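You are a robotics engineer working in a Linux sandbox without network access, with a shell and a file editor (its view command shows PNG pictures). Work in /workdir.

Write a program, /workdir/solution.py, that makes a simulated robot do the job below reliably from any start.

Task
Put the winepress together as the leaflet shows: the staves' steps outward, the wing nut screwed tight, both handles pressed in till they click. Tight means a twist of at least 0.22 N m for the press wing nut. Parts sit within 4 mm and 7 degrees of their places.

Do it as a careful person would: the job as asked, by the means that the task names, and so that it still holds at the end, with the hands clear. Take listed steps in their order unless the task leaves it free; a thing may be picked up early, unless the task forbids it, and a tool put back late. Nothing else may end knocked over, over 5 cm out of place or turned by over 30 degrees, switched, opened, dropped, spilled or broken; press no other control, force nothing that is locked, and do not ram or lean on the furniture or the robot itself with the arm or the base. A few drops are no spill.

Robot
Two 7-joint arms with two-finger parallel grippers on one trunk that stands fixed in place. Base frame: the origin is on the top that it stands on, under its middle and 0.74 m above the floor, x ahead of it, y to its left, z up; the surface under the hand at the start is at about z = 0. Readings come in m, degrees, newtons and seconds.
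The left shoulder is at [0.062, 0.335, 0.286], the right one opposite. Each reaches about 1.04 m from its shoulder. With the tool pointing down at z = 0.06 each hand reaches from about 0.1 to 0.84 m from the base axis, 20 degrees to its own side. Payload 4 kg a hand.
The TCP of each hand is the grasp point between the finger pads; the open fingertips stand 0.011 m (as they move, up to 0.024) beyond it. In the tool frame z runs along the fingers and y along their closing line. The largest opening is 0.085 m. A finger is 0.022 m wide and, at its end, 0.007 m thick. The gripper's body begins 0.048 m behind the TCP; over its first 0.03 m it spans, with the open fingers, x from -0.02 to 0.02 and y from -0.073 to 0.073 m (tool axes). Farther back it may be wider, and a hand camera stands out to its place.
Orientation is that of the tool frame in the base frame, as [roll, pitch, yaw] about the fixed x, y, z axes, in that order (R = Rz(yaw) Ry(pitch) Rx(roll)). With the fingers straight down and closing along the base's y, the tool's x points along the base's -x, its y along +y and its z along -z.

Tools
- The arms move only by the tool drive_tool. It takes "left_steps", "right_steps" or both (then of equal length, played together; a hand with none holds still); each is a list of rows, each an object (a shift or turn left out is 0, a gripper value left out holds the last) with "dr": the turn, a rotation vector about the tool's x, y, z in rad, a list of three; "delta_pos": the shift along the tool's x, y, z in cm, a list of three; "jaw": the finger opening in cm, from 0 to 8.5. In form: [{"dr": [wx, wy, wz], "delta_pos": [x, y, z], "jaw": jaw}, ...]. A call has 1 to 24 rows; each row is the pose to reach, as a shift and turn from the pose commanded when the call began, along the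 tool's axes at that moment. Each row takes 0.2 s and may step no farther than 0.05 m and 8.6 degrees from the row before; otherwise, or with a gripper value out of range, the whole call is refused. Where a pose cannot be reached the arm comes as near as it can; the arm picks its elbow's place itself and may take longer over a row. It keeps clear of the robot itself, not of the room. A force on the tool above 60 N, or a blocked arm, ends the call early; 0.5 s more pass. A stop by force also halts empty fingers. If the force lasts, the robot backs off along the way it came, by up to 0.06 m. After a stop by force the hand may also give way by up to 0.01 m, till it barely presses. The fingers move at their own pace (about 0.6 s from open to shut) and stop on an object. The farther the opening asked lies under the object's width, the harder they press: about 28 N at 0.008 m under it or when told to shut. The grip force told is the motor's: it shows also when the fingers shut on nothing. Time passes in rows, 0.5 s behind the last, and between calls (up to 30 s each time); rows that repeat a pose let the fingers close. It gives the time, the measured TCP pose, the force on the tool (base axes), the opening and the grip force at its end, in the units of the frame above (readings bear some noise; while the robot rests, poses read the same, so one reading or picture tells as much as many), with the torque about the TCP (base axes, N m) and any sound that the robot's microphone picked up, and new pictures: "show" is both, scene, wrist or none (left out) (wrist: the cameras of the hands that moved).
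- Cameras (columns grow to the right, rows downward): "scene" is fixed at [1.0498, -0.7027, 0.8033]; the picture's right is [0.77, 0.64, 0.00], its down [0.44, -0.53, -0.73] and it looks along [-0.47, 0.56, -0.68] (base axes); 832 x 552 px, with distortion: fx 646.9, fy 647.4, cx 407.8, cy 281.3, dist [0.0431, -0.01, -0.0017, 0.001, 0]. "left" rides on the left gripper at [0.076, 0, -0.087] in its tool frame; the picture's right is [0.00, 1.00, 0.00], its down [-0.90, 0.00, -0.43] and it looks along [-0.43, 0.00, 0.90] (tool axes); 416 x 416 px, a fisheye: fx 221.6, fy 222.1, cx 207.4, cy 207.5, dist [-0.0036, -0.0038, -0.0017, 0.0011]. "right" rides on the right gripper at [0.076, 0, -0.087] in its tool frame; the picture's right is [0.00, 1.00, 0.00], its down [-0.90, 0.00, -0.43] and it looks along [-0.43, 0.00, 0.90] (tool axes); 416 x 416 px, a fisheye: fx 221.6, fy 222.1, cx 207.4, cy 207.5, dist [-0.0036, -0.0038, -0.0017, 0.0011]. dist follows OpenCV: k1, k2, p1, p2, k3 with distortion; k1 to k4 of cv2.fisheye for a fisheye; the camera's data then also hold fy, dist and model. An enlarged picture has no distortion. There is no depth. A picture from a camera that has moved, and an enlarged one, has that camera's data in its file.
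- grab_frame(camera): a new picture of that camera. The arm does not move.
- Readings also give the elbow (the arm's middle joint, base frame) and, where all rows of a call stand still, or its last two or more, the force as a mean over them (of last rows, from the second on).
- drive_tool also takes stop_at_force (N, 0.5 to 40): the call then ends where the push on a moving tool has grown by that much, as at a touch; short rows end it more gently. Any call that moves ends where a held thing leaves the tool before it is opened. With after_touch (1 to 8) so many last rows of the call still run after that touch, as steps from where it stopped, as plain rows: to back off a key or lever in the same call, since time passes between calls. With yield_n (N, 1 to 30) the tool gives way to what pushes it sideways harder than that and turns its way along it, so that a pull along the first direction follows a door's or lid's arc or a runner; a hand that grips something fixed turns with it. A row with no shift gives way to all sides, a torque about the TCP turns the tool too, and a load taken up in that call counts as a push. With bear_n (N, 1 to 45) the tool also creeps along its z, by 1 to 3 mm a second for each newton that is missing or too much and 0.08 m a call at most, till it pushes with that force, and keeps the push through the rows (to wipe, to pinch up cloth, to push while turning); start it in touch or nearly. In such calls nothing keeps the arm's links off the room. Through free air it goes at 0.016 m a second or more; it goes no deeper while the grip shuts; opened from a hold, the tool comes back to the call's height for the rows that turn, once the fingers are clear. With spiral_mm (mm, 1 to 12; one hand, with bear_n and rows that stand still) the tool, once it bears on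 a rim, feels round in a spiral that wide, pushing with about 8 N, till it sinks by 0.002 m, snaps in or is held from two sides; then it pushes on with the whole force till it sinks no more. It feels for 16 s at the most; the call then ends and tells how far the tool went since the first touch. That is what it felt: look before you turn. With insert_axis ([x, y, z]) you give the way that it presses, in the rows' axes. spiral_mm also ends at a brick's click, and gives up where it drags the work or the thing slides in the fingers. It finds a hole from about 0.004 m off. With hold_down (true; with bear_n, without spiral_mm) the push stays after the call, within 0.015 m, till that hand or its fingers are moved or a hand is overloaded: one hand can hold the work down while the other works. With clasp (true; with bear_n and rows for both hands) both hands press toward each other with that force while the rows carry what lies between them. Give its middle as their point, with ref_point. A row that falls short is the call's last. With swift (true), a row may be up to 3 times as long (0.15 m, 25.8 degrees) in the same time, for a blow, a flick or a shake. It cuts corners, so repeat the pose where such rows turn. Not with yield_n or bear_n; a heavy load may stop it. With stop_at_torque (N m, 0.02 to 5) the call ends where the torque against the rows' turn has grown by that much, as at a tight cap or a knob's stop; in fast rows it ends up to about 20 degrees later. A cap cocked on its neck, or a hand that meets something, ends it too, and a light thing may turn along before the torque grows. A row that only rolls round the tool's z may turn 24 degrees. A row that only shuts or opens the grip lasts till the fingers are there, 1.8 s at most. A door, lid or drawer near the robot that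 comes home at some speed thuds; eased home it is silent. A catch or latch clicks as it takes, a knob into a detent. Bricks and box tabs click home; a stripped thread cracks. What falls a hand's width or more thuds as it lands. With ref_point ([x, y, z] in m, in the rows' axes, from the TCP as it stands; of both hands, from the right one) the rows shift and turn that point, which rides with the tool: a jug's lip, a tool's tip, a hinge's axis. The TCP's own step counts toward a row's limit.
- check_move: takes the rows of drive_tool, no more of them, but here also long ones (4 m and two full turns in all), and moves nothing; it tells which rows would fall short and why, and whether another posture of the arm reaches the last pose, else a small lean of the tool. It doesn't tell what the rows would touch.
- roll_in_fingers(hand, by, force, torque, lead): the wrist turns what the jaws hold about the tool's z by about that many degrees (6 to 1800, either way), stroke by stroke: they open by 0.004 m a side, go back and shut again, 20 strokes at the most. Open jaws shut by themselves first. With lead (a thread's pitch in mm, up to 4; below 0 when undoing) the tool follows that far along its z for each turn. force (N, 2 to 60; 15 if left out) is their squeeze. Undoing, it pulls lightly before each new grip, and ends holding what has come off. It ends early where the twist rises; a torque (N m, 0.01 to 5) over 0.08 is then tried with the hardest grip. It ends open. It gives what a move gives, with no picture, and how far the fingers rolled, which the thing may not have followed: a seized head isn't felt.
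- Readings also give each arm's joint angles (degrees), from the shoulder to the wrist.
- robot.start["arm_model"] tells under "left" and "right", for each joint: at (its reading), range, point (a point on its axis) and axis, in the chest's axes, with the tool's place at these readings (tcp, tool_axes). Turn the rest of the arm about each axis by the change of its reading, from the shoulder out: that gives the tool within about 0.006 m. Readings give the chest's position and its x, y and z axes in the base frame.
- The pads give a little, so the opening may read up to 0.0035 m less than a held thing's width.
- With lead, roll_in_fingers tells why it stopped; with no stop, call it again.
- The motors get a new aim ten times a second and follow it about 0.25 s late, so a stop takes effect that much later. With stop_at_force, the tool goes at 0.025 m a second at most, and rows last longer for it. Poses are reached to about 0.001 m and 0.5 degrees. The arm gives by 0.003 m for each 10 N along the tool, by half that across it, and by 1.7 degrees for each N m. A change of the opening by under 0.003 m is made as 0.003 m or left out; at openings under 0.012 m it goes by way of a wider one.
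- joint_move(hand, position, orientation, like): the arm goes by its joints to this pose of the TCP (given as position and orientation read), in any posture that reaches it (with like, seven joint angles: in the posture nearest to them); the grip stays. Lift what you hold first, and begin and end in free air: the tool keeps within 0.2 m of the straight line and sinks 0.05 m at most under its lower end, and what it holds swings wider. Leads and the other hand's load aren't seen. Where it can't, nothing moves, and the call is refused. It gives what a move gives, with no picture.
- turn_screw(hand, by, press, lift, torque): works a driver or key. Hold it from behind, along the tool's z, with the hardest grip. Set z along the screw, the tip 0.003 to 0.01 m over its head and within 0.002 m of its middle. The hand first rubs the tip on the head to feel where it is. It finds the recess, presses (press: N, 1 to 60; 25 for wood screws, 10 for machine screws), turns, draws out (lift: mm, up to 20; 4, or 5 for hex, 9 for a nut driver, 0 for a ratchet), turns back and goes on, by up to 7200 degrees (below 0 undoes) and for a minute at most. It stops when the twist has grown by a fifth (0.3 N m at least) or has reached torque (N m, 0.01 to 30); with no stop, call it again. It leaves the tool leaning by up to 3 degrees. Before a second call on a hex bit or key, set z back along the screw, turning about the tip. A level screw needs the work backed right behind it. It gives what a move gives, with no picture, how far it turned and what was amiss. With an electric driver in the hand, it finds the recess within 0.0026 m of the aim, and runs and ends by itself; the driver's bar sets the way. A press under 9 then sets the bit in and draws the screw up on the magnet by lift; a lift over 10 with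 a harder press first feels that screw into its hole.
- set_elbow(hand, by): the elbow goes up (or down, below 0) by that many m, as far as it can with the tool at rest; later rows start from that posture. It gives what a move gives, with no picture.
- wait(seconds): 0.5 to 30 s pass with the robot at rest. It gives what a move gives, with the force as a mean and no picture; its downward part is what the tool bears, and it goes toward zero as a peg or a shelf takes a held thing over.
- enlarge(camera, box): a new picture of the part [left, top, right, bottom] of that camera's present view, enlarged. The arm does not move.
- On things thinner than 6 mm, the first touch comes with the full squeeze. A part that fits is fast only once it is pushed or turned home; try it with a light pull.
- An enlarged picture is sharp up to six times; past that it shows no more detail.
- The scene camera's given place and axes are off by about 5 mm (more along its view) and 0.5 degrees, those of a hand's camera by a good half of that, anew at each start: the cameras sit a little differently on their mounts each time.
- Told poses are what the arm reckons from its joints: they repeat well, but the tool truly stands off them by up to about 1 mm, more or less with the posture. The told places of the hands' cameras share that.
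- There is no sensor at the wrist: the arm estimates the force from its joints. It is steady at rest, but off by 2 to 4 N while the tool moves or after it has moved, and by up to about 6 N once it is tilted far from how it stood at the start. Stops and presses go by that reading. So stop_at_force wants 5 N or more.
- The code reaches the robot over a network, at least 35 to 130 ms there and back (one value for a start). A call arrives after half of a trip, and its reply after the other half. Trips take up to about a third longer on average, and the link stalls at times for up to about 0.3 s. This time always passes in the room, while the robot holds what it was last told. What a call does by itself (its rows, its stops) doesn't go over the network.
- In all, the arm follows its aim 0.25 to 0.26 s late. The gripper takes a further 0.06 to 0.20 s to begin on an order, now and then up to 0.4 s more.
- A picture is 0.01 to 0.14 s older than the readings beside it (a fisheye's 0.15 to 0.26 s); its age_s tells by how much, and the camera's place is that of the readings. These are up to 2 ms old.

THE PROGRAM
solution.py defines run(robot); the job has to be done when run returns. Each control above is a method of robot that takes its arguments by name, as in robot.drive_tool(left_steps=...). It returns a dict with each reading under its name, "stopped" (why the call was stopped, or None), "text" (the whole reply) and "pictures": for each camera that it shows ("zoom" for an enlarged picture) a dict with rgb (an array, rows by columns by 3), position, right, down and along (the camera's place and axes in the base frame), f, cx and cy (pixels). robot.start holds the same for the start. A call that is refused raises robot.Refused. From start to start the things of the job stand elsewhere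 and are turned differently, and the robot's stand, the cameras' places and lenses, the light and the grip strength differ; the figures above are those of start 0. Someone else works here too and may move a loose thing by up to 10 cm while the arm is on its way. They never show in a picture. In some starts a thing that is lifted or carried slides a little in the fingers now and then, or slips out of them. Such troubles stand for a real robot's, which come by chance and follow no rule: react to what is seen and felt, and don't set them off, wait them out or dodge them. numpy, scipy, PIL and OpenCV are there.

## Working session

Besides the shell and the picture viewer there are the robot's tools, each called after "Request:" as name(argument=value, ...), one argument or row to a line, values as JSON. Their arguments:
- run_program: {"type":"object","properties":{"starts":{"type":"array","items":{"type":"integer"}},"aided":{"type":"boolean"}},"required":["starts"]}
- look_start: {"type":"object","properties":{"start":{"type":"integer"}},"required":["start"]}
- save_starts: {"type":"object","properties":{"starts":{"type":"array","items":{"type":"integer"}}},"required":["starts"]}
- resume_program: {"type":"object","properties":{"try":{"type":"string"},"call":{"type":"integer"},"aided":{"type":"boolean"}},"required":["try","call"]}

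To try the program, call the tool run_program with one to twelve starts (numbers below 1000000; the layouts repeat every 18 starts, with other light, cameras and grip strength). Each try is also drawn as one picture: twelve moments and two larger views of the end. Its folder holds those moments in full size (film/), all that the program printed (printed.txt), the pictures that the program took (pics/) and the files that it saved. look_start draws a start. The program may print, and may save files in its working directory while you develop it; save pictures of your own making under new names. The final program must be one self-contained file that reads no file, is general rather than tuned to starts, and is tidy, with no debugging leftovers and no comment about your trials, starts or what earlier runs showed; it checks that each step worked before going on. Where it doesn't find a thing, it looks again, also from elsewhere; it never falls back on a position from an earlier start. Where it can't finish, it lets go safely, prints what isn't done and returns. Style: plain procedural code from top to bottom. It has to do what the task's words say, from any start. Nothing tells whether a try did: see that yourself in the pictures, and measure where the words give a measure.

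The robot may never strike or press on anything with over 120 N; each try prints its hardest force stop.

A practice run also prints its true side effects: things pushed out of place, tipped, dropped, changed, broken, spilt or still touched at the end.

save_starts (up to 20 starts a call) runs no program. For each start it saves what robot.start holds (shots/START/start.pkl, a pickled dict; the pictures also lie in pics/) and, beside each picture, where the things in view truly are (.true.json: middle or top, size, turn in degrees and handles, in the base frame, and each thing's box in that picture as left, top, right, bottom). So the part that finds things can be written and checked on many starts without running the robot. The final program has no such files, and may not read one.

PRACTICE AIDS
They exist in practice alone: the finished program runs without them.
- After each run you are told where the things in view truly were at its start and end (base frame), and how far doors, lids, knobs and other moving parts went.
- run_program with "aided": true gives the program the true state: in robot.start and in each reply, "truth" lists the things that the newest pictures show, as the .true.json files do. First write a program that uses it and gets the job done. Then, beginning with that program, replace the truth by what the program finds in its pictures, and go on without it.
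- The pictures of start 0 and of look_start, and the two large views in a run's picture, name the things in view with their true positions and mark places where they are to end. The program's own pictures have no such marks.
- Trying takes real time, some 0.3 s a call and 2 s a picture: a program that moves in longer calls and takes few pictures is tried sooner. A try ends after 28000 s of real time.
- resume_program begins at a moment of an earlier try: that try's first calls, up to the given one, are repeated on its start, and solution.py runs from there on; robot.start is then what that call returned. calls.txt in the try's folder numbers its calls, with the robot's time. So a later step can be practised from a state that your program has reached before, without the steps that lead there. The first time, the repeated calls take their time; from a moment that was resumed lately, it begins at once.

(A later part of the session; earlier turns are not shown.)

```bash
cd /workdir; cat dev/d_fit.py dev/e_arm.py
```

```text
# ---------------------------------------------------------------- pictures and edge fitting

MOUNT = {}
FINE = (3 * MM, 2 * MM, 1.2 * MM)


def make_view(picture, camera, solids=()):
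    """A picture with its camera's data; solids are the robot's parts that may be in the way."""
    u, _, vt = np.linalg.svd(np.column_stack([picture['right'], picture['down'], picture['along']]))
    image = cv2.GaussianBlur(np.asarray(picture['rgb'], np.float32), (0, 0), 0.7)
    return dict(camera=camera, told=frame(picture['position'], u @ vt), nudge=np.zeros(6), image=image,
                f=np.array([picture['f'], picture.get('fy', picture['f'])]),
                c=np.array([picture['cx'], picture['cy']]), lens=picture.get('model'),
                dist=picture.get('dist'), solids=list(solids))


def small_move(twist):
    return frame(twist[:3], turn(twist[3:]))


def camera_pose(view):
    return view['told'] @ small_move(MOUNT[view['camera']]['offset'] + view['nudge'])


def pixels(view, points):
    """Pixel places of points given in the camera's frame."""
    x, y, z = points[..., 0], points[..., 1], np.maximum(points[..., 2], 1e-4)
    k = view['dist']
    if view['lens'] == 'fisheye':
        r = np.maximum(np.hypot(x, y), 1e-9)
        a = np.arctan2(r, points[..., 2])
        s = a * a
        gain = a * (1 + s * (k[0] + s * (k[1] + s * (k[2] + s * k[3])))) / r
        x, y = x * gain, y * gain
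    else:
        x, y = x / z, y / z
        if view['lens']:
            s = np.minimum(x * x + y * y, 1.2)
            gain = 1 + s * (k[0] + s * (k[1] + s * k[4]))
            x, y = (x * gain + 2 * k[2] * x * y + k[3] * (s + 2 * x * x),
                    y * gain + k[2] * (s + 2 * y * y) + 2 * k[3] * x * y)
    return np.stack([x, y], -1) * view['f'] + view['c']


def project(view, points):
    return pixels(view, carry(inverse(camera_pose(view)), points))


def in_picture(view, uv, margin=3):
    height, width = view['image'].shape[:2]
    inside = ((uv >= margin) & (uv <= np.array([width, height]) - 1 - margin)).all(-1)
    if view['lens'] == 'fisheye':
        inside &= np.linalg.norm(uv - view['c'], axis=-1) < 1.02 * view['f'][0]
    return inside


def sample(image, uv):
    return cv2.remap(image, uv.astype(np.float32), None, cv2.INTER_LINEAR, borderMode=cv2.BORDER_REPLICATE)


def seen_edges(view, body, others):
    """The body's edge samples that this view can show, in the body's own frame."""
    eye = camera_pose(view)[:3, 3]
    own_eye = carry(inverse(body['pose']), eye)
    edges = outline(body['model'], own_eye)
    sight = unit(edges[:, :3] - own_eye)
    points = carry(body['pose'], edges[:, :3])
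    keep = in_picture(view, project(view, points)) & (np.abs((sight * edges[:, 3:]).sum(1)) < 0.95)
    edges, points = edges[keep], points[keep]
    keep = ~hidden(edges[:, :3], own_eye, body['model']['solids'])
    keep &= ~hidden(points, eye, view['solids'], 0.0)
    for other in others:
        if other is not body:
            back = inverse(other['pose'])
            keep &= ~hidden(carry(back, points), carry(back, eye), other['model']['solids'])
    return edges[keep]


def match_edges(view, pose, edges, reach):
    """Looks across each edge sample, up to reach, for the picture's edge.

    Gives each sample's place, the direction it was searched in (camera axes), how far off the
    edge was found, and how clear it is (0 to 1).
    """
    relative = inverse(camera_pose(view)) @ pose
    points = carry(relative, edges[:, :3])
    uv = pixels(view, points)
    slopes = np.stack([pixels(view, points + 1e-5 * axis) - uv for axis in (X, Y, Z)], -1) / 1e-5
    tangent = unit(np.einsum('nij,nj->ni', slopes, edges[:, 3:] @ relative[:3, :3].T))
    normal = tangent[:, ::-1] * (1, -1)
    across = np.einsum('ni,nij->nj', normal, slopes)
    scale = np.linalg.norm(across, axis=1)
    span = np.maximum(reach * scale, 2.0)
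    steps = int(np.clip(np.ceil(np.median(span)), 4, 24))
    pitch = span / steps
    offsets = np.arange(-steps - 3, steps + 4)[None] * pitch[:, None]
    places = uv[:, None] + offsets[..., None] * normal[:, None]
    spread = np.clip(0.5 * MM * scale, 0.7, 2.0)[:, None, None] * tangent[:, None]
    strips = [sample(view['image'], places + k * spread) for k in (-2, -1, 0, 1, 2)]
    profile = np.mean(strips, 0)
    light = profile[:, 2:-2].mean(-1) + 40
    wide = (profile[:, 4:] - profile[:, :-4] + profile[:, 3:-1] - profile[:, 1:-3]) / 6
    strength = np.linalg.norm(wide, axis=-1) / np.minimum(pitch, 1)[:, None] / light
    lengthwise = np.linalg.norm(strips[3] - strips[1], axis=-1)[:, 2:-2] / light
    lengthwise /= 2 * np.linalg.norm(spread, axis=-1)
    before, here, after = strength[:, :-2], strength[:, 1:-1], strength[:, 2:]
    clear = np.maximum(here - 0.7 * lengthwise[:, 1:-1] - 0.004, 0) * ((here >= before) & (here > after))
    clear = clear / (clear + 0.02)
    merit = clear * (here / here.max(1, keepdims=True).clip(1e-9)) ** 0.3
    merit *= np.exp(-0.8 * (np.arange(-steps, steps + 1) / steps) ** 2)
    row, best = np.arange(len(uv)), merit.argmax(1)
    a, b, c = before[row, best], here[row, best], after[row, best]
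    fraction = np.clip(0.5 * (a - c) / np.minimum(a - 2 * b + c, -1e-9), -0.5, 0.5)
    miss = (best - steps + fraction) * pitch / scale
    return points, across / scale[:, None], miss, clear[row, best], scale


def make_body(model, pose, freedom=None):
    """A model at a pose; freedom is its spread (shift and turn, base axes), None if it is fixed."""
    return dict(model=model, pose=np.array(pose, float), freedom=freedom)


def fit(views, bodies, reaches, others=(), cameras=(), nudged=False):
    """Moves the free bodies, and the mounts of the named cameras, till edges and pictures agree.

    With nudged, each view may also move by as much as an arm misjudges its own pose. Each body
    gets its support: the share of its visible edges that the pictures show.
    """
    free = [b for b in bodies if b['freedom'] is not None]
    starts = [b['pose'].copy() for b in free]
    size = 6 * (len(free) + len(cameras) + len(views) * nudged)
    column = {id(b): 6 * k for k, b in enumerate(free)}
    column.update({c: 6 * (len(free) + k) for k, c in enumerate(cameras)})
    if nudged:
        column.update({id(v): 6 * (len(free) + len(cameras) + k) for k, v in enumerate(views)})
    everything = list(bodies) + [o for o in others if not any(o is b for b in bodies)]
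    normal = np.eye(size)
    for reach in reaches:
        pairs = [(v, b, seen_edges(v, b, everything)) for v in views for b in bodies]
        pairs = [pair for pair in pairs if len(pair[2]) >= 4]
        for _ in range(2):
            prior, offset = np.zeros((size, size)), np.zeros(size)
            for body, start in zip(free, starts):
                at = slice(column[id(body)], column[id(body)] + 6)
                spread = np.asarray(body['freedom'], float)
                prior[at, at] = np.diag(spread ** -2.0) if spread.ndim == 1 else np.linalg.inv(spread)
                offset[at] = np.r_[body['pose'][:3, 3] - start[:3, 3], turn_vector(body['pose'] @ inverse(start))]
            for camera in cameras:
                at = slice(column[camera], column[camera] + 6)
                prior[at, at] = np.diag(MOUNT[camera]['spread'] ** -2.0)
                offset[at] = MOUNT[camera]['offset']
            for view in views if nudged else ():
                at = slice(column[id(view)], column[id(view)] + 6)
                prior[at, at] = np.diag(np.repeat([0.3 * MM, 0.05 * DEG], 3) ** -2.0)
                offset[at] = view['nudge']
            rows, misses, weights, widths = [np.zeros((0, size))], [[]], [[]], [[]]
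            for view, body, edges in pairs:
                points, across, miss, clear, scale = match_edges(view, body['pose'], edges, reach)
                block = np.zeros((len(miss), size))
                if id(body) in column:
                    eye = camera_pose(view)
                    way = across @ eye[:3, :3].T
                    lever = carry(eye, points) - body['pose'][:3, 3]
                    block[:, column[id(body)]:][:, :6] = np.hstack([way, np.cross(lever, way)])
                for key in (view['camera'], id(view)):
                    if key in column:
                        block[:, column[key]:][:, :6] = -np.hstack([across, np.cross(points, across)])
                noise = np.hypot(np.hypot(0.2 * MM, 0.4 / scale), 0.1 * reach)
                rows.append(block)
                misses.append(miss)
                weights.append(clear / noise ** 2 * min(1, 60 / len(miss)))
                widths.append(np.hypot(noise, 0.25 * reach))
            rows, misses, weights, widths = map(np.concatenate, (rows, misses, weights, widths))
            step = np.zeros(size)
            for loose in (3, 2, 1, 1) if size else ():
                trust = weights / (1 + ((misses - rows @ step) / (widths * loose)) ** 2) ** 1.5
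                normal = prior + rows.T @ (rows * trust[:, None])
                step = np.linalg.solve(normal, rows.T @ (trust * misses) - prior @ offset)
            for body in free:
                move = step[column[id(body)]:][:6]
                body['pose'] = frame(body['pose'][:3, 3] + move[:3], turn(move[3:]) @ body['pose'][:3, :3])
            for camera in cameras:
                MOUNT[camera]['offset'] = MOUNT[camera]['offset'] + step[column[camera]:][:6]
            for view in views if nudged else ():
                view['nudge'] = view['nudge'] + step[column[id(view)]:][:6]
    spread = np.sqrt(np.abs(np.diag(np.linalg.inv(normal)))) if size else None
    for body in bodies:
        body['support'], body['shown'] = support(views, body, everything)
        if id(body) in column:
            body['doubt'] = spread[column[id(body)]:][:6]


def support(views, body, others=()):
    """The share of a body's visible edges that lie on edges of the pictures, and their number."""
    votes = []
    for view in views:
        edges = seen_edges(view, body, others)
        if len(edges) >= 4:
            _, _, miss, clear, scale = match_edges(view, body['pose'], edges, 1.2 * MM)
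            votes.extend(np.minimum(2 * clear, 1) * (np.abs(miss) < np.maximum(0.8 * MM, 1 / scale)))
    return (float(np.mean(votes)) if votes else 0.0), len(votes)


def reset_mounts():
    for camera, shift, angle in (('left', 3, 0.35), ('right', 3, 0.35), ('scene', 8, 0.6)):
        MOUNT[camera] = dict(offset=np.zeros(6), spread=np.repeat([shift * MM, angle * DEG], 3))


# ---------------------------------------------------------------- arms

HANDS = ('left', 'right')
CAMERAS = HANDS + ('scene',)
UPPER_ARM, FOREARM = 0.4208, 0.3143
DOWN = np.diag([1.0, -1.0, -1.0])
LINK = {}
READ = {}
ARM = {}
LENS = {}
TINT = {}
UNTOUCHED = {}
LOST = {}
WORLD = []
FITTED = []
MISTAKEN = []
BOTCHED = []
EMPTIED = set()
HEARD = set()


class Trouble(Exception):
    """A step did not work out."""


class Lost(Exception):
    """The job cannot be finished."""


def other(hand):
    return HANDS[1 - HANDS.index(hand)]


def hand_for(point):
    return 'left' if point[1] > 0 else 'right'


def tool(hand):
    angles = READ[hand + '_orientation']
    return frame(READ[hand + '_position'], Rotation.from_euler('xyz', angles, degrees=True).as_matrix())


def opening(hand):
    return READ[hand + '_opening']


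def force(hand):
    return np.array(READ[hand + '_force'], float)


def act(control, **arguments):
    """Calls one of the robot's controls and keeps the readings and the held parts' poses up to date."""
    reply = getattr(LINK['robot'], control)(**arguments)
    READ.update(reply)
    for line_of_text in reply['text'].splitlines():
        if line_of_text.startswith('heard'):
            HEARD.update(re.findall('[a-z]+', line_of_text))
    for hand in HANDS:
        if ARM[hand]['held']:
            ARM[hand]['held']['pose'] = tool(hand) @ ARM[hand]['grip']
    return reply


def connect(robot):
    for store in (LINK, READ, TINT, UNTOUCHED, LOST, WORLD, FITTED, MISTAKEN, BOTCHED, EMPTIED, HEARD):
        store.clear()
    LINK['robot'] = robot
    READ.update(robot.start)
    reset_mounts()
    for camera, picture in robot.start['pictures'].items():
        LENS[camera] = make_view(picture, camera)
    for hand in HANDS:
        shoulder = np.array(robot.start['arm_model'][hand]['point'][1]) + READ['chest position']
        ARM[hand] = dict(aim=tool(hand), held=None, grip=None, shoulder=shoulder,
                         eye=inverse(tool(hand)) @ LENS[hand]['told'])


def pointing(position, yaw, lean=(0, 0, 0)):
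    """A tool pose: fingers down, the camera on the side given by yaw, then leaned by a turn vector."""
    return frame(position, turn(lean) @ turn(Z * yaw) @ DOWN)


def wrist_of(pose):
    return pose[:3, 3] - 0.3095 * pose[:3, 2]


def bearing(hand, pose):
    return heading(wrist_of(pose) - ARM[hand]['shoulder'])


def yaw_and_lean(hand, pose):
    """The inverse of pointing, with the yaw that lies within the last joint's range."""
    lean = swing(-Z, pose[:3, 2])
    ahead = bearing(hand, pose)
    return ahead + wrap(heading(lean.T @ pose[:3, 0]) - ahead), turn_vector(lean)


def posture(hand, pose):
    """The joint angles (degrees) that reach a pose with the elbow up, and the arm's stretch."""
    span = wrist_of(pose) - ARM[hand]['shoulder']
    stretch, upper, fore = np.linalg.norm(span), UPPER_ARM, FOREARM
    elbow = np.arccos(np.clip((stretch ** 2 - upper ** 2 - fore ** 2) / (2 * upper * fore), -1, 1))
    shoulder = angle_between(span, Z) - np.arctan2(fore * np.sin(elbow), upper + fore * np.cos(elbow))
    local = (turn(Z * heading(span)) @ turn(Y * (shoulder + elbow))).T @ pose[:3, :3]
    twist, bend = heading(local[:, 2]), angle_between(local[:, 2], Z)
    roll = wrap(heading((turn(Z * twist) @ turn(Y * bend)).T @ local[:, 0]) - np.pi)
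    side = np.sign(ARM[hand]['shoulder'][1])
    return np.array([-side * heading(span), shoulder, 0, elbow, side * twist, bend, side * roll]) / DEG, stretch


def strain(hand, pose):
    """How awkward a pose is for the arm: 0 is easy, 1 or more is out of reach."""
    angles, stretch = posture(hand, pose)
    return max(0, (stretch - 0.66) / 0.058, (0.31 - stretch) / 0.06, (angles[5] - 100) / 14, (28 - angles[5]) / 20,
               (abs(angles[4]) - 50) / 50, (abs(angles[6]) - 110) / 50)


def eased(hand, pose):
    """The pose, with the tool leaned away from the shoulder or toward it as far as the arm needs to reach it."""
    axis = DEG * level(bearing(hand, pose) - np.pi / 2)
    for _ in range(40):
        stretch = distance(wrist_of(pose), ARM[hand]['shoulder'])
        if 0.255 < stretch < 0.72:
            break
        pose = frame(pose[:3, 3], turn(axis * np.sign(stretch - 0.5)) @ pose[:3, :3])
    return pose


def between(hand, start, goal, step=0.04, swivel=7.3 * DEG):
    """Poses along the straight way from start to goal, the goal included."""
    (yaw0, lean0), (yaw1, lean1) = yaw_and_lean(hand, start), yaw_and_lean(hand, goal)
    angle = abs(yaw1 - yaw0) + distance(lean0, lean1)
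    count = int(max(1, np.ceil(distance(start[:3, 3], goal[:3, 3]) / step), np.ceil(angle / swivel)))
    return [pointing(start[:3, 3] + s * (goal[:3, 3] - start[:3, 3]), yaw0 + s * (yaw1 - yaw0),
                     lean0 + s * (lean1 - lean0)) for s in np.arange(1, count + 1) / count]


def rows_to(hand, poses):
    steps = [inverse(ARM[hand]['aim']) @ pose for pose in poses]
    return [dict(delta_pos=(100 * s[:3, 3]).tolist(), dr=turn_vector(s).tolist()) for s in steps]


def drive(hand, poses, jaw=None, **options):
    """Drives through the poses, in as many calls as it takes; gives the last reply."""
    arm = ARM[hand]
    while True:
        batch, poses = poses[:24], poses[24:]
        rows = rows_to(hand, batch)
        if jaw is not None:
            rows[0]['jaw'] = float(np.clip(100 * jaw, 0, 8.5))
        reply = act('drive_tool', **{hand + '_steps': rows}, **options)
        arm['aim'] = tool(hand) if reply['stopped'] or 'bear_n' in options else batch[-1]
        if arm['held'] and (opening(hand) < arm['width'] - 5 * MM or 'left the tool' in str(reply['stopped'])):
            lost, arm['held'] = arm['held'], None
            forget(lost)
            LOST[lost['kind']] = middle_of(lost)
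            set_jaw(hand, arm['width'] + 6 * MM)
            raise Trouble(f'the {NAME[lost["kind"]]} slipped out of the fingers')
        if reply['stopped'] or not poses:
            return reply


def settle(hand):
    """In free air the tool stands where it was told to, so its reading mends the reckoned aim."""
    miss = inverse(ARM[hand]['aim']) @ tool(hand)
    far = np.linalg.norm(miss[:3, 3]) > 1.5 * MM or np.linalg.norm(turn_vector(miss)) > 0.8 * DEG
    share = 1.0 if far else 0.3
    ARM[hand]['aim'] = ARM[hand]['aim'] @ frame(share * miss[:3, 3], turn(share * turn_vector(miss)))


def go(hand, *goals, jaw=None, step=0.04):
    """Moves through free air along straight lines."""
    poses, start = [], ARM[hand]['aim']
    if jaw is None and all(np.allclose(goal, start, atol=0.2 * MM) for goal in goals):
        return
    for goal in goals:
        poses += between(hand, start, goal, step)
        start = goal
    reply = drive(hand, poses + poses[-1:], jaw)
    settle(hand)
    if reply['stopped']:
        raise Trouble(f'the {hand} arm was stopped: {reply["stopped"]}')


def set_jaw(hand, jaw):
    drive(hand, [ARM[hand]['aim']], jaw)


def swing_to(hand, pose):
    """Goes to a pose high over the table by the joints, into the elbow-up posture."""
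    angles = Rotation.from_matrix(pose[:3, :3]).as_euler('xyz', degrees=True)
    act('joint_move', hand=hand, position=pose[:3, 3].tolist(), orientation=angles.tolist(),
        like=posture(hand, pose)[0].tolist())
    ARM[hand]['aim'] = tool(hand)


def home(hand):
    return pointing((0.46, np.sign(ARM[hand]['shoulder'][1]) * 0.32, 0.41), 0)


def aside(hand):
    """Where a hand waits while the other one works on its side of the table."""
    side = np.sign(ARM[hand]['shoulder'][1])
    return pointing((0.33, side * 0.6, 0.41), side * 45 * DEG)


def rise():
    """Takes both hands from wherever they start up and over to their homes."""
    for hand in HANDS:
        drive(hand, [shifted(tool(hand), Z * share * (0.42 - tool(hand)[2, 3])) for share in np.arange(1, 6) / 5])
    for hand in HANDS:
        swing_to(hand, home(hand))


# ---------------------------------------------------------------- looking

def eye_of(camera, pose=None):
    """A camera's told pose, now or with its hand at the given pose."""
    if camera == 'scene':
        return LENS[camera]['told']
    return (tool(camera) if pose is None else pose) @ ARM[camera]['eye']


def aiming(hand, target, yaw, tilt, away):
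    """The tool pose from which the hand's camera has the target in the middle of its picture."""
    pose = pointing((0, 0, 0), yaw, tilt * level(yaw + np.pi / 2))
    return shifted(pose, target - carry(eye_of(hand, pose), Z * away))


def robot_solids(camera):
    solids = []
    for hand in HANDS:
        boxes = hand_boxes(opening(hand))
        solids += placed(boxes[:11] if hand == camera else boxes, tool(hand))
        joints = [ARM[hand]['shoulder'], np.array(READ[hand + '_elbow']), wrist_of(tool(hand))]
        for a, b in zip(joints[:-1], joints[1:]):
            solids.append(drum(50, -40, distance(a, b) / MM + 40, frame(a, swing(Z, b - a)), 8))
    return solids


def look(camera, points=None, margin=10 * MM):
    """A new view: the camera's whole picture, or the part around the points, enlarged."""
    if points is None:
        picture = act('grab_frame', camera=camera)['pictures'][camera]
        return make_view(picture, camera, robot_solids(camera))
    lens = dict(LENS[camera], told=eye_of(camera))
    around = np.vstack([np.atleast_2d(points) + s * margin * axis for axis in lens['told'][:3, :2].T for s in (1, -1)])
    uv, size = project(lens, around), np.array(lens['image'].shape[1::-1])
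    low, high = np.clip(uv.min(0), 0, size), np.clip(uv.max(0), 0, size)
    half = np.minimum(max((high - low).max() / 2, 30), size / 2)
    middle = np.clip((low + high) / 2, half, size - half)
    picture = act('enlarge', camera=camera, box=[int(v) for v in np.r_[middle - half, middle + half]])['pictures']['zoom']
    return make_view(picture, camera, robot_solids(camera))


def extent(body):
    """Points that span a body, in the base frame."""
    return carry(body['pose'], body['model']['edges'][::3, :3])
```

```bash
cd /workdir; sed -n 1,330p dev/f_find.py
```

```text
# ---------------------------------------------------------------- searching the table

WAYS = 8
TILE = 0.2
LAYER = 16 * MM
TILES = [np.array([x, y, 0]) for x in (0.3, 0.5, 0.7) for y in (-0.7, -0.5, -0.3, -0.1, 0.1, 0.3, 0.5)]
FLAT = np.array([5 * MM, 5 * MM, 1e-5, 1e-4, 1e-4, 0.2])
LOOSE = np.array([4 * MM, 4 * MM, 3 * MM, 0.1, 0.1, 0.2])
KIT = dict(stave=10, wide=1, narrow=1, plate=1, block=2, collar=1, nut=1, handle=2)
# The black hoop shows fewer of its edges than the other parts do.
EDGE_SHARE = dict(wide=0.9)

# The ways a part can rest: its pitch, its roll about its own z, and the range and step of its yaw, in degrees.
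USUAL = dict(stave=[(0, 0, 360, 15)], wide=[(0, 0, 180, 5)], narrow=[(0, 0, 180, 5)], plate=[(0, 0, 1, 1)],
             block=[(0, 0, 90, 10)], collar=[(0, 0, 1, 1)], nut=[(0, 0, 180, 6), (15, 0, 360, 8)],
             handle=[(0, 0, 1, 1), (84, 0, 360, 10)])
FALLEN = dict(stave=[(95, 0, 360, 5), (90, 90, 360, 5), (90, 180, 360, 5), (90, 270, 360, 5)],
              block=[(90, 0, 180, 10)], collar=[(90, 0, 180, 10)], handle=[(65, 0, 360, 10), (103, 0, 360, 10)])
PROPPED = {kind: [(pitch, roll, 360, step) for pitch in range(7, most, 7) for roll in rolls]
           for kind, most, rolls, step in (
               ('stave', 160, (0, 90, 180, 270), 6), ('wide', 50, (0,), 12), ('narrow', 50, (0,), 12),
               ('plate', 50, (0,), 15), ('block', 90, (0, 45), 12), ('collar', 90, (0,), 20),
               ('nut', 45, (0, 45, 90, 135), 8), ('handle', 150, (0,), 10))}
# Turns about a part's own x and z, in degrees, after which it looks much the same.
TWINS = dict(stave=[(flip, roll) for flip in (0, 180) for roll in (0, 90, 180, 270)], handle=[(0, 0), (180, 0)])
# What a part may lie on: the stand's rim and its sockets, the table, a mat and the rack's holders.
STAND_FLOORS = (48.4 * MM, SOCKET_TOP)
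FLOORS = (0, MAT_TOP, MAT_TOP + 10 * MM) + STAND_FLOORS


def edge_maps(view, scale):
    """For each of a few directions, how much more edge a pixel has than its surroundings."""
    image = cv2.GaussianBlur(view['image'], (0, 0), max(0.4, 0.5 * MM * scale))
    light = image.mean(-1, keepdims=True) + 40
    gx, gy = (cv2.Sobel(image, cv2.CV_32F, k, 1 - k) / 8 / light for k in (1, 0))
    xx, yy, xy = (gx * gx).sum(-1), (gy * gy).sum(-1), (gx * gy).sum(-1)
    strength = np.sqrt(np.hypot(xx - yy, 2 * xy))
    strength = strength ** 2 / (strength ** 2 + 0.025 ** 2)
    way = 0.5 * np.arctan2(2 * xy, xx - yy) + np.pi / 2
    maps = []
    for k in range(WAYS):
        response = strength * np.cos(way - k * np.pi / WAYS) ** 8
        maps.append(cv2.GaussianBlur(response, (0, 0), max(0.6, 1.0 * MM * scale))
                    - cv2.GaussianBlur(response, (0, 0), max(3, 7 * MM * scale)))
    return np.array(maps, np.float32)


def edge_ways(view, points, tangents):
    """Which of the edge maps belongs to each edge sample."""
    along = project(view, points + MM * tangents) - project(view, points)
    return np.round(np.arctan2(along[:, 1], along[:, 0]) * WAYS / np.pi).astype(int) % WAYS


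def lay_out(view, middle, grid, margin, solids=()):
    """Prepares a view for matching round middle: its edge maps, to be laid on level planes where no solids hide them."""
    scale = view['f'][0] / distance(camera_pose(view)[:3, 3], middle)
    pad = int(margin / grid)
    count = int(TILE / grid) + 1
    steps = (np.arange(count + 2 * pad) - pad - (count - 1) / 2) * grid
    plane = middle + np.stack(np.broadcast_arrays(steps[:, None], steps[None], 0.0), -1)
    return dict(view=view, maps=edge_maps(view, scale), plane=plane, pad=pad, count=count, grid=grid,
                middle=middle, solids=solids, layers={})


def layer(sheet, height):
    key = round(height / MM)
    if key not in sheet['layers']:
        view, plane = sheet['view'], sheet['plane'] + Z * height
        eye, coarse = camera_pose(view)[:3, 3], plane[::2, ::2]
        ahead = coarse + unit(eye - coarse) * LAYER
        covered = hidden(ahead.reshape(-1, 3), eye, sheet['solids'], -MM).reshape(coarse.shape[:2])
        uv = project(view, plane)
        inside = in_picture(view, uv) & ~covered.repeat(2, 0).repeat(2, 1)[:len(plane), :len(plane)]
        u, v = np.moveaxis(np.round(uv).astype(int) * inside[..., None], -1, 0)
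        sheet['layers'][key] = sheet['maps'][:, v, u] * inside
    return sheet['layers'][key]


def match_over_tile(sheet, model, pose, floors):
    """How well a model, turned and raised as pose says, matches at each place of the tile."""
    view, count = sheet['view'], sheet['count']
    pose, eye = shifted(pose, sheet['middle']), camera_pose(view)[:3, 3]
    own_eye = carry(inverse(pose), eye)
    edges = outline(model, own_eye)
    edges = edges[np.random.RandomState(0).permutation(len(edges))[:220]]
    edges = edges[~hidden(edges[:, :3], own_eye, model['solids'])][:110]
    points, tangents = carry(pose, edges[:, :3]), edges[:, 3:] @ pose[:3, :3].T
    ways = edge_ways(view, points, tangents)
    weights = np.linalg.norm(np.cross(unit(points - eye), tangents), axis=1).astype(np.float32)
    heights = np.round(points[:, 2] / LAYER) * LAYER
    points = eye + (points - eye) * ((heights - eye[2]) / (points[:, 2] - eye[2]))[:, None]
    cells = np.round((points - sheet['middle'])[:, :2] / sheet['grid']).astype(int) + sheet['pad']
    total = np.zeros((len(floors), count, count), np.float32)
    for (i, j), height, way, weight in zip(cells, heights, ways, weights):
        if weight > 0.4 and 0 <= min(i, j) and max(i, j) <= 2 * sheet['pad']:
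            for score, floor in zip(total, floors):
                score += layer(sheet, height + floor)[way, i:i + count, j:j + count]
    return total / max(np.sum(weights > 0.4), 12)


def match_poses(sheets, model, poses, floors):
    return np.array([np.mean([match_over_tile(s, model, pose, floors) for s in sheets], 0) for pose in poses])


def guesses(sheets, model, poses, floors, most):
    """The best few places of a model in a tile, as pairs of score and pose."""
    scores, sheet = match_poses(sheets, model, poses, floors), sheets[0]
    places = sheet['plane'][sheet['pad']:-sheet['pad'], sheet['pad']:-sheet['pad']]
    for k in np.flatnonzero(np.isin(floors, STAND_FLOORS)):
        scores[:, k] *= np.linalg.norm(places - the_stand()['pose'][:3, 3], axis=-1) < 0.1
    scores = scores.reshape(-1, *scores.shape[2:])
    best = scores.max(0)
    peaks = np.argwhere(best >= cv2.dilate(best, np.ones((9, 9))))
    found = []
    for i, j in sorted(peaks, key=lambda p: -best[p[0], p[1]])[:most]:
        which, floor = divmod(scores[:, i, j].argmax(), len(floors))
        found.append((best[i, j], shifted(poses[which], places[i, j] + Z * floors[floor])))
    return found


def spins(stop, step, start=0):
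    """Turns about z, in degrees, as poses."""
    return [upright((0, 0, 0), yaw * DEG) for yaw in np.arange(start, stop, step)]


def resting(kind, pitch, roll):
    """The pose of a part that lies on a level top over the origin, pitched and rolled by so many degrees."""
    pose, model = frame(rotation=turn(Y * pitch * DEG) @ turn(Z * roll * DEG)), MODEL[kind]
    return shifted(pose, -np.r_[carry(pose, model['middle'])[:2], carry(pose, model['points'])[:, 2].min()])


def new_body(kind, pose, freedom=None):
    return dict(make_body(MODEL[kind], pose, freedom), kind=kind)


def known(*kinds):
    return [body for body in WORLD if body['kind'] in kinds]


def fitted(kind):
    """The poses, in the stand's frame, of the parts of this kind that are in place."""
    return [pose for name, pose in FITTED if name == kind]


def the_stand():
    return known('stand')[0]


def forget(body):
    WORLD[:] = [b for b in WORLD if b is not body]


def all_but(*bodies):
    return [b for b in WORLD if not any(b is body for body in bodies)]


def points_of(body):
    return carry(body['pose'], body['model']['points'])


def middle_of(body):
    return carry(body['pose'], body['model']['middle'])


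def inner_points(body):
    return carry(body['pose'], np.vstack([solid['middle'] + share * solid['reach'][:, None] * solid['normals']
                                          for solid in body['model']['solids'] for share in (0.3, 0.7)]))


def raised_solids(body):
    """A body's solids in the base frame; of a mat, only what stands on it."""
    return placed(body['model']['solids'][body['kind'] in ('mat', 'rack'):], body['pose'])


def overlapping(body):
    """Whether a body stands where a known thing already is."""
    for rival in WORLD:
        apart = distance(middle_of(body), middle_of(rival))
        if apart < body['model']['radius'] + rival['model']['radius']:
            depth = min(gap(points_of(rival), raised_solids(body), 0.0),
                        gap(np.vstack([points_of(body), inner_points(body)]), raised_solids(rival), 0.0))
            if depth < -4 * MM or (apart < 12 * MM and rival['kind'] in KIT):
                return True
    return False


def afloat(body):
    """Whether a body touches nothing that could bear it."""
    bearers = all_but(body, *known('leaflet', 'tub'))
    solids = [solid for bearer in bearers for solid in raised_solids(bearer)]
    return headroom(points_of(body), 0.0) > 12 * MM and gap(points_of(body), solids) > 8 * MM


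def slant_of(body):
    """How far a part leans from the nearest of its usual ways to rest."""
    return min(abs(tilt_of(body['pose']) - rest[0] * DEG) for rest in USUAL[body['kind']])


def askew(body):
    """Whether a part lies in none of its usual ways, or on top of something."""
    return slant_of(body) > 8 * DEG or headroom(points_of(body), -2 * MM) > 6 * MM


def merit(views, body):
    """How sure it is that a body is there: its support, less where little of it can be seen."""
    share, count = support(views, body, known('stand', 'leaflet', 'tub', *KIT))
    whole = len(views) * (len(body['model']['edges']) + 2 * len(body['model']['turned']))
    return share / EDGE_SHARE.get(body['kind'], 1) * min(1, count / (0.35 * whole))


def colours(views, body):
    """The colours that each view shows at a body's inner points; not a number where something is in the way."""
    points, found = inner_points(body), []
    solids = [solid for rival in all_but(body) for solid in raised_solids(rival)]
    for view in views:
        uv = project(view, points)
        seen = in_picture(view, uv) & ~hidden(points, camera_pose(view)[:3, 3], view['solids'] + solids)
        found.append(np.where(seen[:, None], sample(view['image'], uv[None])[0] + 10, np.nan))
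    return np.reshape(found, (-1, 3))


def tint(views, body):
    """The shares of red, green and blue that the views show on a body."""
    found = np.vstack([colours(views, body), np.ones(3)])
    return np.nanmedian(found / found.sum(1, keepdims=True), 0)


def novelty(views, body):
    """How much a body's place looks different from what the same cameras showed before anything was touched."""
    views = [view for view in views if np.allclose(view['told'][:3, 3], UNTOUCHED[view['camera']]['told'][:3, 3], atol=0.01)]
    change = np.abs(np.log(colours(views, body) / colours([UNTOUCHED[view['camera']] for view in views], body)))
    return np.nanmedian(np.r_[change.max(1), 1.0])


def plausible(views, body):
    """Whether a body rests freely, has the colour that such a part had in the hand and, if it fell, is new there."""
    kind = body['kind']
    if overlapping(body) or afloat(body) or headroom(points_of(body), -2 * MM) < -12 * MM:
        return False
    if kind in TINT and distance(tint(views, body), TINT[kind]) > 0.11:
        return False
    return kind not in LOST or slant_of(body) < 20 * DEG or novelty(views, body) > 0.1


def match_stand(stand, views):
    """Sets the stand where the views show it; gives the place that each view by itself would choose."""
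    sheets = [lay_out(view, stand['pose'][:3, 3], 1.5 * MM, 0.2) for view in views]
    poses = spins(36, 3)
    peaks = [match_poses([sheet], stand['model'], poses, [0]).max((1, 2, 3)) for sheet in sheets]
    pose = poses[np.sum(peaks, 0).argmax()]
    places = [guesses([sheet], stand['model'], [pose], [0], 1)[0][1][:3, 3] for sheet in sheets]
    stand['pose'] = shifted(pose, np.median(places, 0))
    return places


def face_spout(stand, views):
    """Turns the stand by whole sockets till its spout is where the views show it."""
    spout = frame((0, -92 * MM, 38 * MM), turn(X * 90 * DEG))
    turns = [dict(stand, pose=stand['pose'] @ spin) for spin in spins(360, 36)]
    stand['pose'] = max(turns, key=lambda s: support(views, new_body('spout', s['pose'] @ spout), [s])[0]
                        + 3 * support(views, s)[0])['pose']


def find_furnishings(views):
    """The mats, the leaflet and the tub, from each camera's whole picture."""
    found = {kind: [] for kind in ('mat', 'rack', 'leaflet', 'tub')}
    for middle in TILES:
        sheets = [lay_out(views[camera], middle, 4 * MM, 0.36) for camera in (hand_for(middle), 'scene')]
        for kind in found:
            found[kind] += guesses(sheets, MODEL[kind], spins(13, 2, -12), [0], 2)
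    for kind, places in found.items():
        before = known(kind)
        WORLD[:] = all_but(*before)
        bodies = [new_body(kind, pose, FLAT) for _, pose in sorted(places, key=lambda p: -p[0])[:5]]
        for body in bodies:
            fit(list(views.values()), [body], [8 * MM, 5 * MM, 3 * MM], WORLD)
        others = known('stand', *found)
        bodies = [b for b in bodies if all(distance(middle_of(b), middle_of(m)) > 0.15 for m in others)]
        bodies = before + [b for b in bodies if b['support'] > 0.4]
        if bodies:
            WORLD.append(max(bodies, key=lambda b: support(list(views.values()), b, WORLD)[0]))


def candidates(views, middle, kinds, rests):
    """Parts of these kinds that may lie in the tile round middle, in any of the rests, fitted to the views."""
    sheets = [lay_out(view, middle, 2 * MM, 0.11, raised_solids(the_stand()) + view['solids']) for view in views]
    floors = FLOORS if FALLEN in rests else FLOORS[:2]
    found = []
    for kind in kinds:
        bodies = []
        for pitch, roll, period, step in [rest for table in rests for rest in table.get(kind, [])]:
            poses = [spin @ resting(kind, pitch, roll) for spin in spins(period, step)]
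            bodies += [dict(new_body(kind, pose, LOOSE), views=views, score=score)
                       for score, pose in guesses(sheets, MODEL[kind], poses, floors, 4 + kinds[kind]) if score > 0.07]
        bodies = [body for body in sorted(bodies, key=lambda b: -b['score']) if plausible(views, body)]
        for body in bodies[:30]:
            fit(views, [body], FINE, WORLD)
            if body['support'] > 0.45 and plausible(views, body):
                find_lugs(views, body)
                found.append(body)
    return found


def missing():
    counts = {kind: count - len(known(kind)) - len(fitted(kind)) for kind, count in KIT.items()}
    return {kind: count for kind, count in counts.items() if count > 0}


def doubts(body):
    """How often a close look has failed to show such a part at this place."""
    return sum(kind == body['kind'] and distance(place, middle_of(body)) < 0.02 for kind, place in MISTAKEN)


def admit(found, least):
    """Adds the most convincing candidates to the known things, as far as such parts are missing."""
    for body in found:
        body['merit'] = merit(body['views'], body) + body['score'] - 0.3 * max(0, doubts(body) - 1)
    for body in sorted(found, key=lambda b: -b['merit']):
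        if body['merit'] > least and body['kind'] in missing() and not overlapping(body):
            WORLD.append(body)


def spot_stand(stand, views):
    """Sets the stand roughly where whole pictures show it."""
    found = []
    for middle in TILES:
        if abs(middle[1]) < 0.35:
            sheets = [lay_out(view, middle, 4 * MM, 0.24) for view in views]
```

```bash
cd /workdir; sed -n 331,600p dev/f_find.py
```

```text
            found += guesses(sheets, stand['model'], spins(36, 12), [0], 1)
    stand['pose'] = max(found, key=lambda guess: guess[0])[1]


def calibrate():
    """Finds the stand, and from views all round it, how the cameras sit on their mounts."""
    stand = new_body('stand', frame(), FLAT)
    for _ in range(3):
        reset_mounts()
        spot_stand(stand, [look(camera) for camera in CAMERAS])
        views = [look(camera, extent(stand), 20 * MM) for camera in CAMERAS]
        middle = stand['pose'][:3, 3] + 0.07 * Z
        for hand in HANDS:
            for yaw, tilt in ((-80, 0), (0, -15), (0, 15), (80, 0)):
                yaw = bearing(hand, pointing(middle, 0)) + yaw * DEG
                go(hand, eased(hand, aiming(hand, middle, yaw, tilt * DEG, 0.3)))
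                views.append(look(hand, extent(stand)))
            go(hand, home(hand))
        for view, place in zip(views, match_stand(stand, views)):
            view['nudge'][:3] = (stand['pose'][:3, 3] - place).clip(-0.02, 0.02) @ view['told'][:3, :3]
        fit(views, [stand], [3 * MM, 3 * MM, 2 * MM, 1.2 * MM, 1.2 * MM], cameras=CAMERAS, nudged=True)
        if min(support([view], stand)[0] for view in views) > 0.5:
            face_spout(stand, views)
            WORLD.append(stand)
            return
    raise Trouble('the stand was not found')


def find_press():
    """With the hands at home, finds the stand and what is built on it again."""
    stand = the_stand()
    for attempt in range(3):
        trial = dict(stand, freedom=FLAT)
        if attempt:
            spot_stand(trial, [look(camera) for camera in CAMERAS])
        views = [look(camera, extent(trial), 20 * MM) for camera in CAMERAS]
        if attempt:
            match_stand(trial, views)
        fit(views, [trial], [3 * MM, 2 * MM, 1.2 * MM], all_but(stand), nudged=True)
        if attempt:
            face_spout(trial, views)
        if trial['support'] > 0.55:
            return move_press(trial['pose'])
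    raise Trouble('the stand is not to be seen')


def move_press(pose):
    """Notes a new pose of the stand; a part that rides on it goes along."""
    stand = the_stand()
    for body in WORLD:
        if 'seat' in body:
            body['pose'] = pose @ inverse(stand['pose']) @ body['pose']
    stand['pose'] = pose


def tile_views(middle):
    corners = [middle + (i * half, j * half, z) for half, z in ((0.14, 0), (0.1, 0.11))
               for i in (1, -1) for j in (1, -1)]
    return [look(camera, corners, 0) for camera in (hand_for(middle), 'scene')]


def mat_tiles():
    return [carry(mat['pose'], (x, y, 0)) for mat in known('mat', 'rack') for x in (-0.115, 0.085) for y in (-0.1, 0.1)]


def survey():
    """Finds the furnishings and the loose parts; a holder of the rack counts as full till it is known to be empty."""
    WORLD[:] = [body for body in WORLD if body['kind'] not in KIT or body['pose'][2, 3] > 0.03]
    views = {camera: look(camera) for camera in CAMERAS}
    if not UNTOUCHED:
        UNTOUCHED.update(views)
    find_furnishings(views)
    for rack in known('rack'):
        WORLD.extend(dict(new_body('stave', rack['pose'] @ frame((x * MM, y * MM, MAT_TOP))), holder=(x, y))
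                     for x, y in HOLDERS if (x, y) not in EMPTIED)
    found = []
    for middle in mat_tiles():
        found += candidates(tile_views(middle), middle, missing(), [USUAL])
    admit(found, 0.7)


def best_candidates(views, middle, kind, rests):
    """The two most convincing candidates of a kind that lie apart in a tile, each fitted closely."""
    best = []
    for body in sorted(candidates(views, middle, {kind: 1}, rests), key=lambda b: -merit(views, b) - b['score']):
        if len(best) < 2 and all(distance(middle_of(body), middle_of(rival)) > 0.02 for rival in best):
            best.append(body)
    return [twin for twin in (best_twin(views, body) for body in best) if plausible(views, twin)]


def search_tiles(kind, tiles, side, rests):
    """Looks for a part from home or, given a side in degrees, from above each tile; tells whether one was found."""
    found, count = [], len(known(kind))
    for middle in tiles:
        if side is None:
            withdraw()
        else:
            hand = hand_for(middle)
            yaw = bearing(hand, pointing(middle, 0)) + side * DEG
            travel(hand, eased(hand, aiming(hand, middle, yaw, -20 * DEG * (side == 0), 0.42)))
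        found += best_candidates(tile_views(middle), middle, kind, rests)
        admit(found, 1.0)
        if len(known(kind)) > count:
            return True
    admit(found, 0.8)
    return len(known(kind)) > count


def search(kind):
    """Looks for a missing part where it was lost, or on the mats; unless another like it is at hand, also all over."""
    place = LOST.get(kind, the_stand()['pose'][:3, 3]) * (1, 1, 0)
    around = [place] + [place + (x, y, 0) for x in (-0.1, 0.1) for y in (-0.1, 0.1)]
    near = around if kind in LOST else mat_tiles()
    table = sorted(TILES, key=lambda middle: distance(middle, place))
    flat, any_way = [USUAL, FALLEN], [USUAL, FALLEN, PROPPED]
    if search_tiles(kind, near, None, flat) or search_tiles(kind, near, None, any_way) or known(kind):
        return
    for tiles, side, rests in ((table, None, flat), (near, 0, any_way), (table, 0, flat),
                               (near, 70, any_way), (near, -70, any_way), (table, None, any_way)):
        if search_tiles(kind, tiles, side, rests):
            return
    raise Lost(f'the {NAME[kind]} was not found')


def headroom(points, margin):
    """How far the lowest of the points is above the table, or above a mat that is widened by margin."""
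    floor = np.zeros(len(points))
    for mat in known('mat', 'rack'):
        size = mat['model']['solids'][0]['reach'][:2] + margin
        floor[(np.abs(carry(inverse(mat['pose']), points)[:, :2]) < size).all(1)] = MAT_TOP
    return (points[:, 2] - floor).min()


def evidence(body):
    """How many edges speak for a fit, less those against it; so steps that show outweigh a stave's smooth side."""
    return body['shown'] * (2 * body['support'] - 1)


def refit(views, body, poses, freedom, reaches=(5 * MM, 3 * MM, 2 * MM, 1.2 * MM)):
    """A copy of the body at the best fit to the views that comes of any of these first guesses."""
    trials = [dict(body, pose=pose, freedom=freedom) for pose in poses]
    for trial in trials:
        fit(views, [trial], reaches, all_but(body))
    return max(trials, key=evidence)


def lattice(a, b):
    """Shifts that cover the parallelogram from -a - b to a + b closely."""
    s, t = (np.linspace(-1, 1, 1 + 2 * round(np.linalg.norm(side) / (1.25 * MM))) for side in (a, b))
    return (s[:, None, None] * a + t[:, None] * b).reshape(-1, 3)


def turned_about(point, vector, pose):
    return shifted(frame(rotation=turn(vector)) @ shifted(pose, -point), point)


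def likeliest(views, body, poses, shifts):
    """Of the poses, each moved by each of the shifts, the three distinct ones that meet the views' edges best."""
    scores = np.zeros((len(poses), len(shifts)))
    for view in views:
        maps = edge_maps(view, view['f'][0] / distance(camera_pose(view)[:3, 3], middle_of(body)))
        for row, pose in zip(scores, poses):
            edges = seen_edges(view, dict(body, pose=pose), all_but(body))
            points = carry(pose, edges[:, :3])
            uv = project(view, points + shifts[:, None])
            inside = in_picture(view, uv)
            u, v = np.moveaxis(np.round(uv).astype(int) * inside[..., None], -1, 0)
            ways = edge_ways(view, points, edges[:, 3:] @ pose[:3, :3].T)
            row += (maps[ways, v, u] * inside).sum(1) / (len(edges) + 20)
    found, points = [], body['model']['points']
    for k in np.argsort(-scores, axis=None)[:300]:
        pose = shifted(poses[k // len(shifts)], shifts[k % len(shifts)])
        if len(found) < 3 and all(np.abs(carry(pose, points) - carry(p, points)).max() > 3 * MM for p in found):
            found.append(pose)
    return found


def find_lugs(views, body):
    """Turns a hoop about its own axis till its lugs are where the views show them."""
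    if body['kind'] in ('wide', 'narrow'):
        poses = likeliest(views, body, [body['pose'] @ spin for spin in spins(180, 2)], np.zeros((1, 3)))
        body.update(refit(views, body, poses, body['freedom'], FINE))


def grounded(view, body, poses):
    """One view tells little of a part's distance, so it is fitted resting on what is under it; gives the best fit."""
    variants = [(pose, LOOSE * (1, 1, 0.05, 1, 1, 1), 0.0) for pose in poses if body['kind'] != 'stave']
    variants += [(upright(pose[:3, 3], yaw_of(pose)), FLAT, 0.06) for pose in poses if tilt_of(pose) < 12 * DEG]
    trials = []
    for pose, freedom, bonus in variants:
        ray = carry(pose, body['model']['middle']) - camera_pose(view)[:3, 3]
        over = headroom(carry(pose, body['model']['points']), -2 * MM)
        if abs(over) < 10 * MM:
            pose = shifted(pose, -over * ray / ray[2])
        trial = refit([view], body, [pose], freedom, FINE)
        find_lugs([view], trial)
        trials.append((merit([view], trial) + bonus - 0.15 * (abs(over) >= 10 * MM), trial))
    return max(trials, key=lambda rated: rated[0])[1]


def sight(hand, body):
    """Mends the pose of a part that rests in a usual way from one close look; tells whether that shows it."""
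    view, fits = look(hand, extent(body), 20 * MM), []
    forget(body)
    shifts = lattice(10 * MM * X, 10 * MM * Y)
    for flip in (0, 180) if body['kind'] in TWINS else (0,):
        poses = [turned_about(middle_of(body), Z * (flip + yaw) * DEG, body['pose'])
                 for yaw in (0, -12, -8, -4, 4, 8, 12)]
        trial = grounded(view, body, poses[:1] + likeliest([view], body, poses, shifts))
        fits.append((merit([view], trial) - 0.02 * bool(flip), trial['pose']))
    best, pose = max(fits, key=lambda rated: rated[0])
    if best > 0.78:
        body['pose'] = pose
    WORLD.append(body)
    return best > 0.78


def best_twin(views, body):
    """The best fit to the views near a body's pose, or near one that looks much the same."""
    x, y, z = body['pose'][:3, :3].T
    shifts = np.vstack([lattice(20 * MM * z, 5 * MM * x) + k * 2.5 * MM * y for k in range(-2, 3)])
    middle, poses = middle_of(body), []
    for flip, roll in TWINS.get(body['kind'], [(0, 0)]):
        twin = turned_about(middle, x * flip * DEG, turned_about(middle, z * roll * DEG, body['pose']))
        leaned = [turned_about(middle, (a * x + b * y) * DEG, twin) for a in range(-8, 9, 4) for b in range(-8, 9, 4)]
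        poses += likeliest(views, body, leaned, shifts)[:1]
    best = refit(views, body, [body['pose']] + poses, LOOSE * (1, 1, 1, 2, 2, 1))
    find_lugs(views, best)
    return best


def study(body):
    """Mends the pose of a part that lies askew or has been moved, from close looks from three sides."""
    hand, views = hand_for(middle_of(body)), []
    for side in (-70, 0, 70):
        yaw = bearing(hand, pointing(middle_of(body), 0)) + side * DEG
        travel(hand, lookout(hand, body, yaw), 0.04)
        views.append(look(hand, extent(body), 30 * MM))
    forget(body)
    best = best_twin(views, body)
    if merit(views, best) < 0.83:
        rivals = best_candidates(views, middle_of(body) * (1, 1, 0), body['kind'], [USUAL, FALLEN, PROPPED])
        best = max([best] + rivals, key=lambda trial: (merit(views, trial) > 0.78, evidence(trial)))
    if merit(views, best) < (0.66 if doubts(body) else 0.78):
        if body.get('merit', 1) > 0.9:
            LOST[body['kind']] = middle_of(body)
        MISTAKEN.append((body['kind'], middle_of(body)))
        EMPTIED.add(body.get('holder'))
        raise Trouble(f'the {NAME[body["kind"]]} is not where it was seen')
    body['pose'] = best['pose']
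    WORLD.append(body)
```

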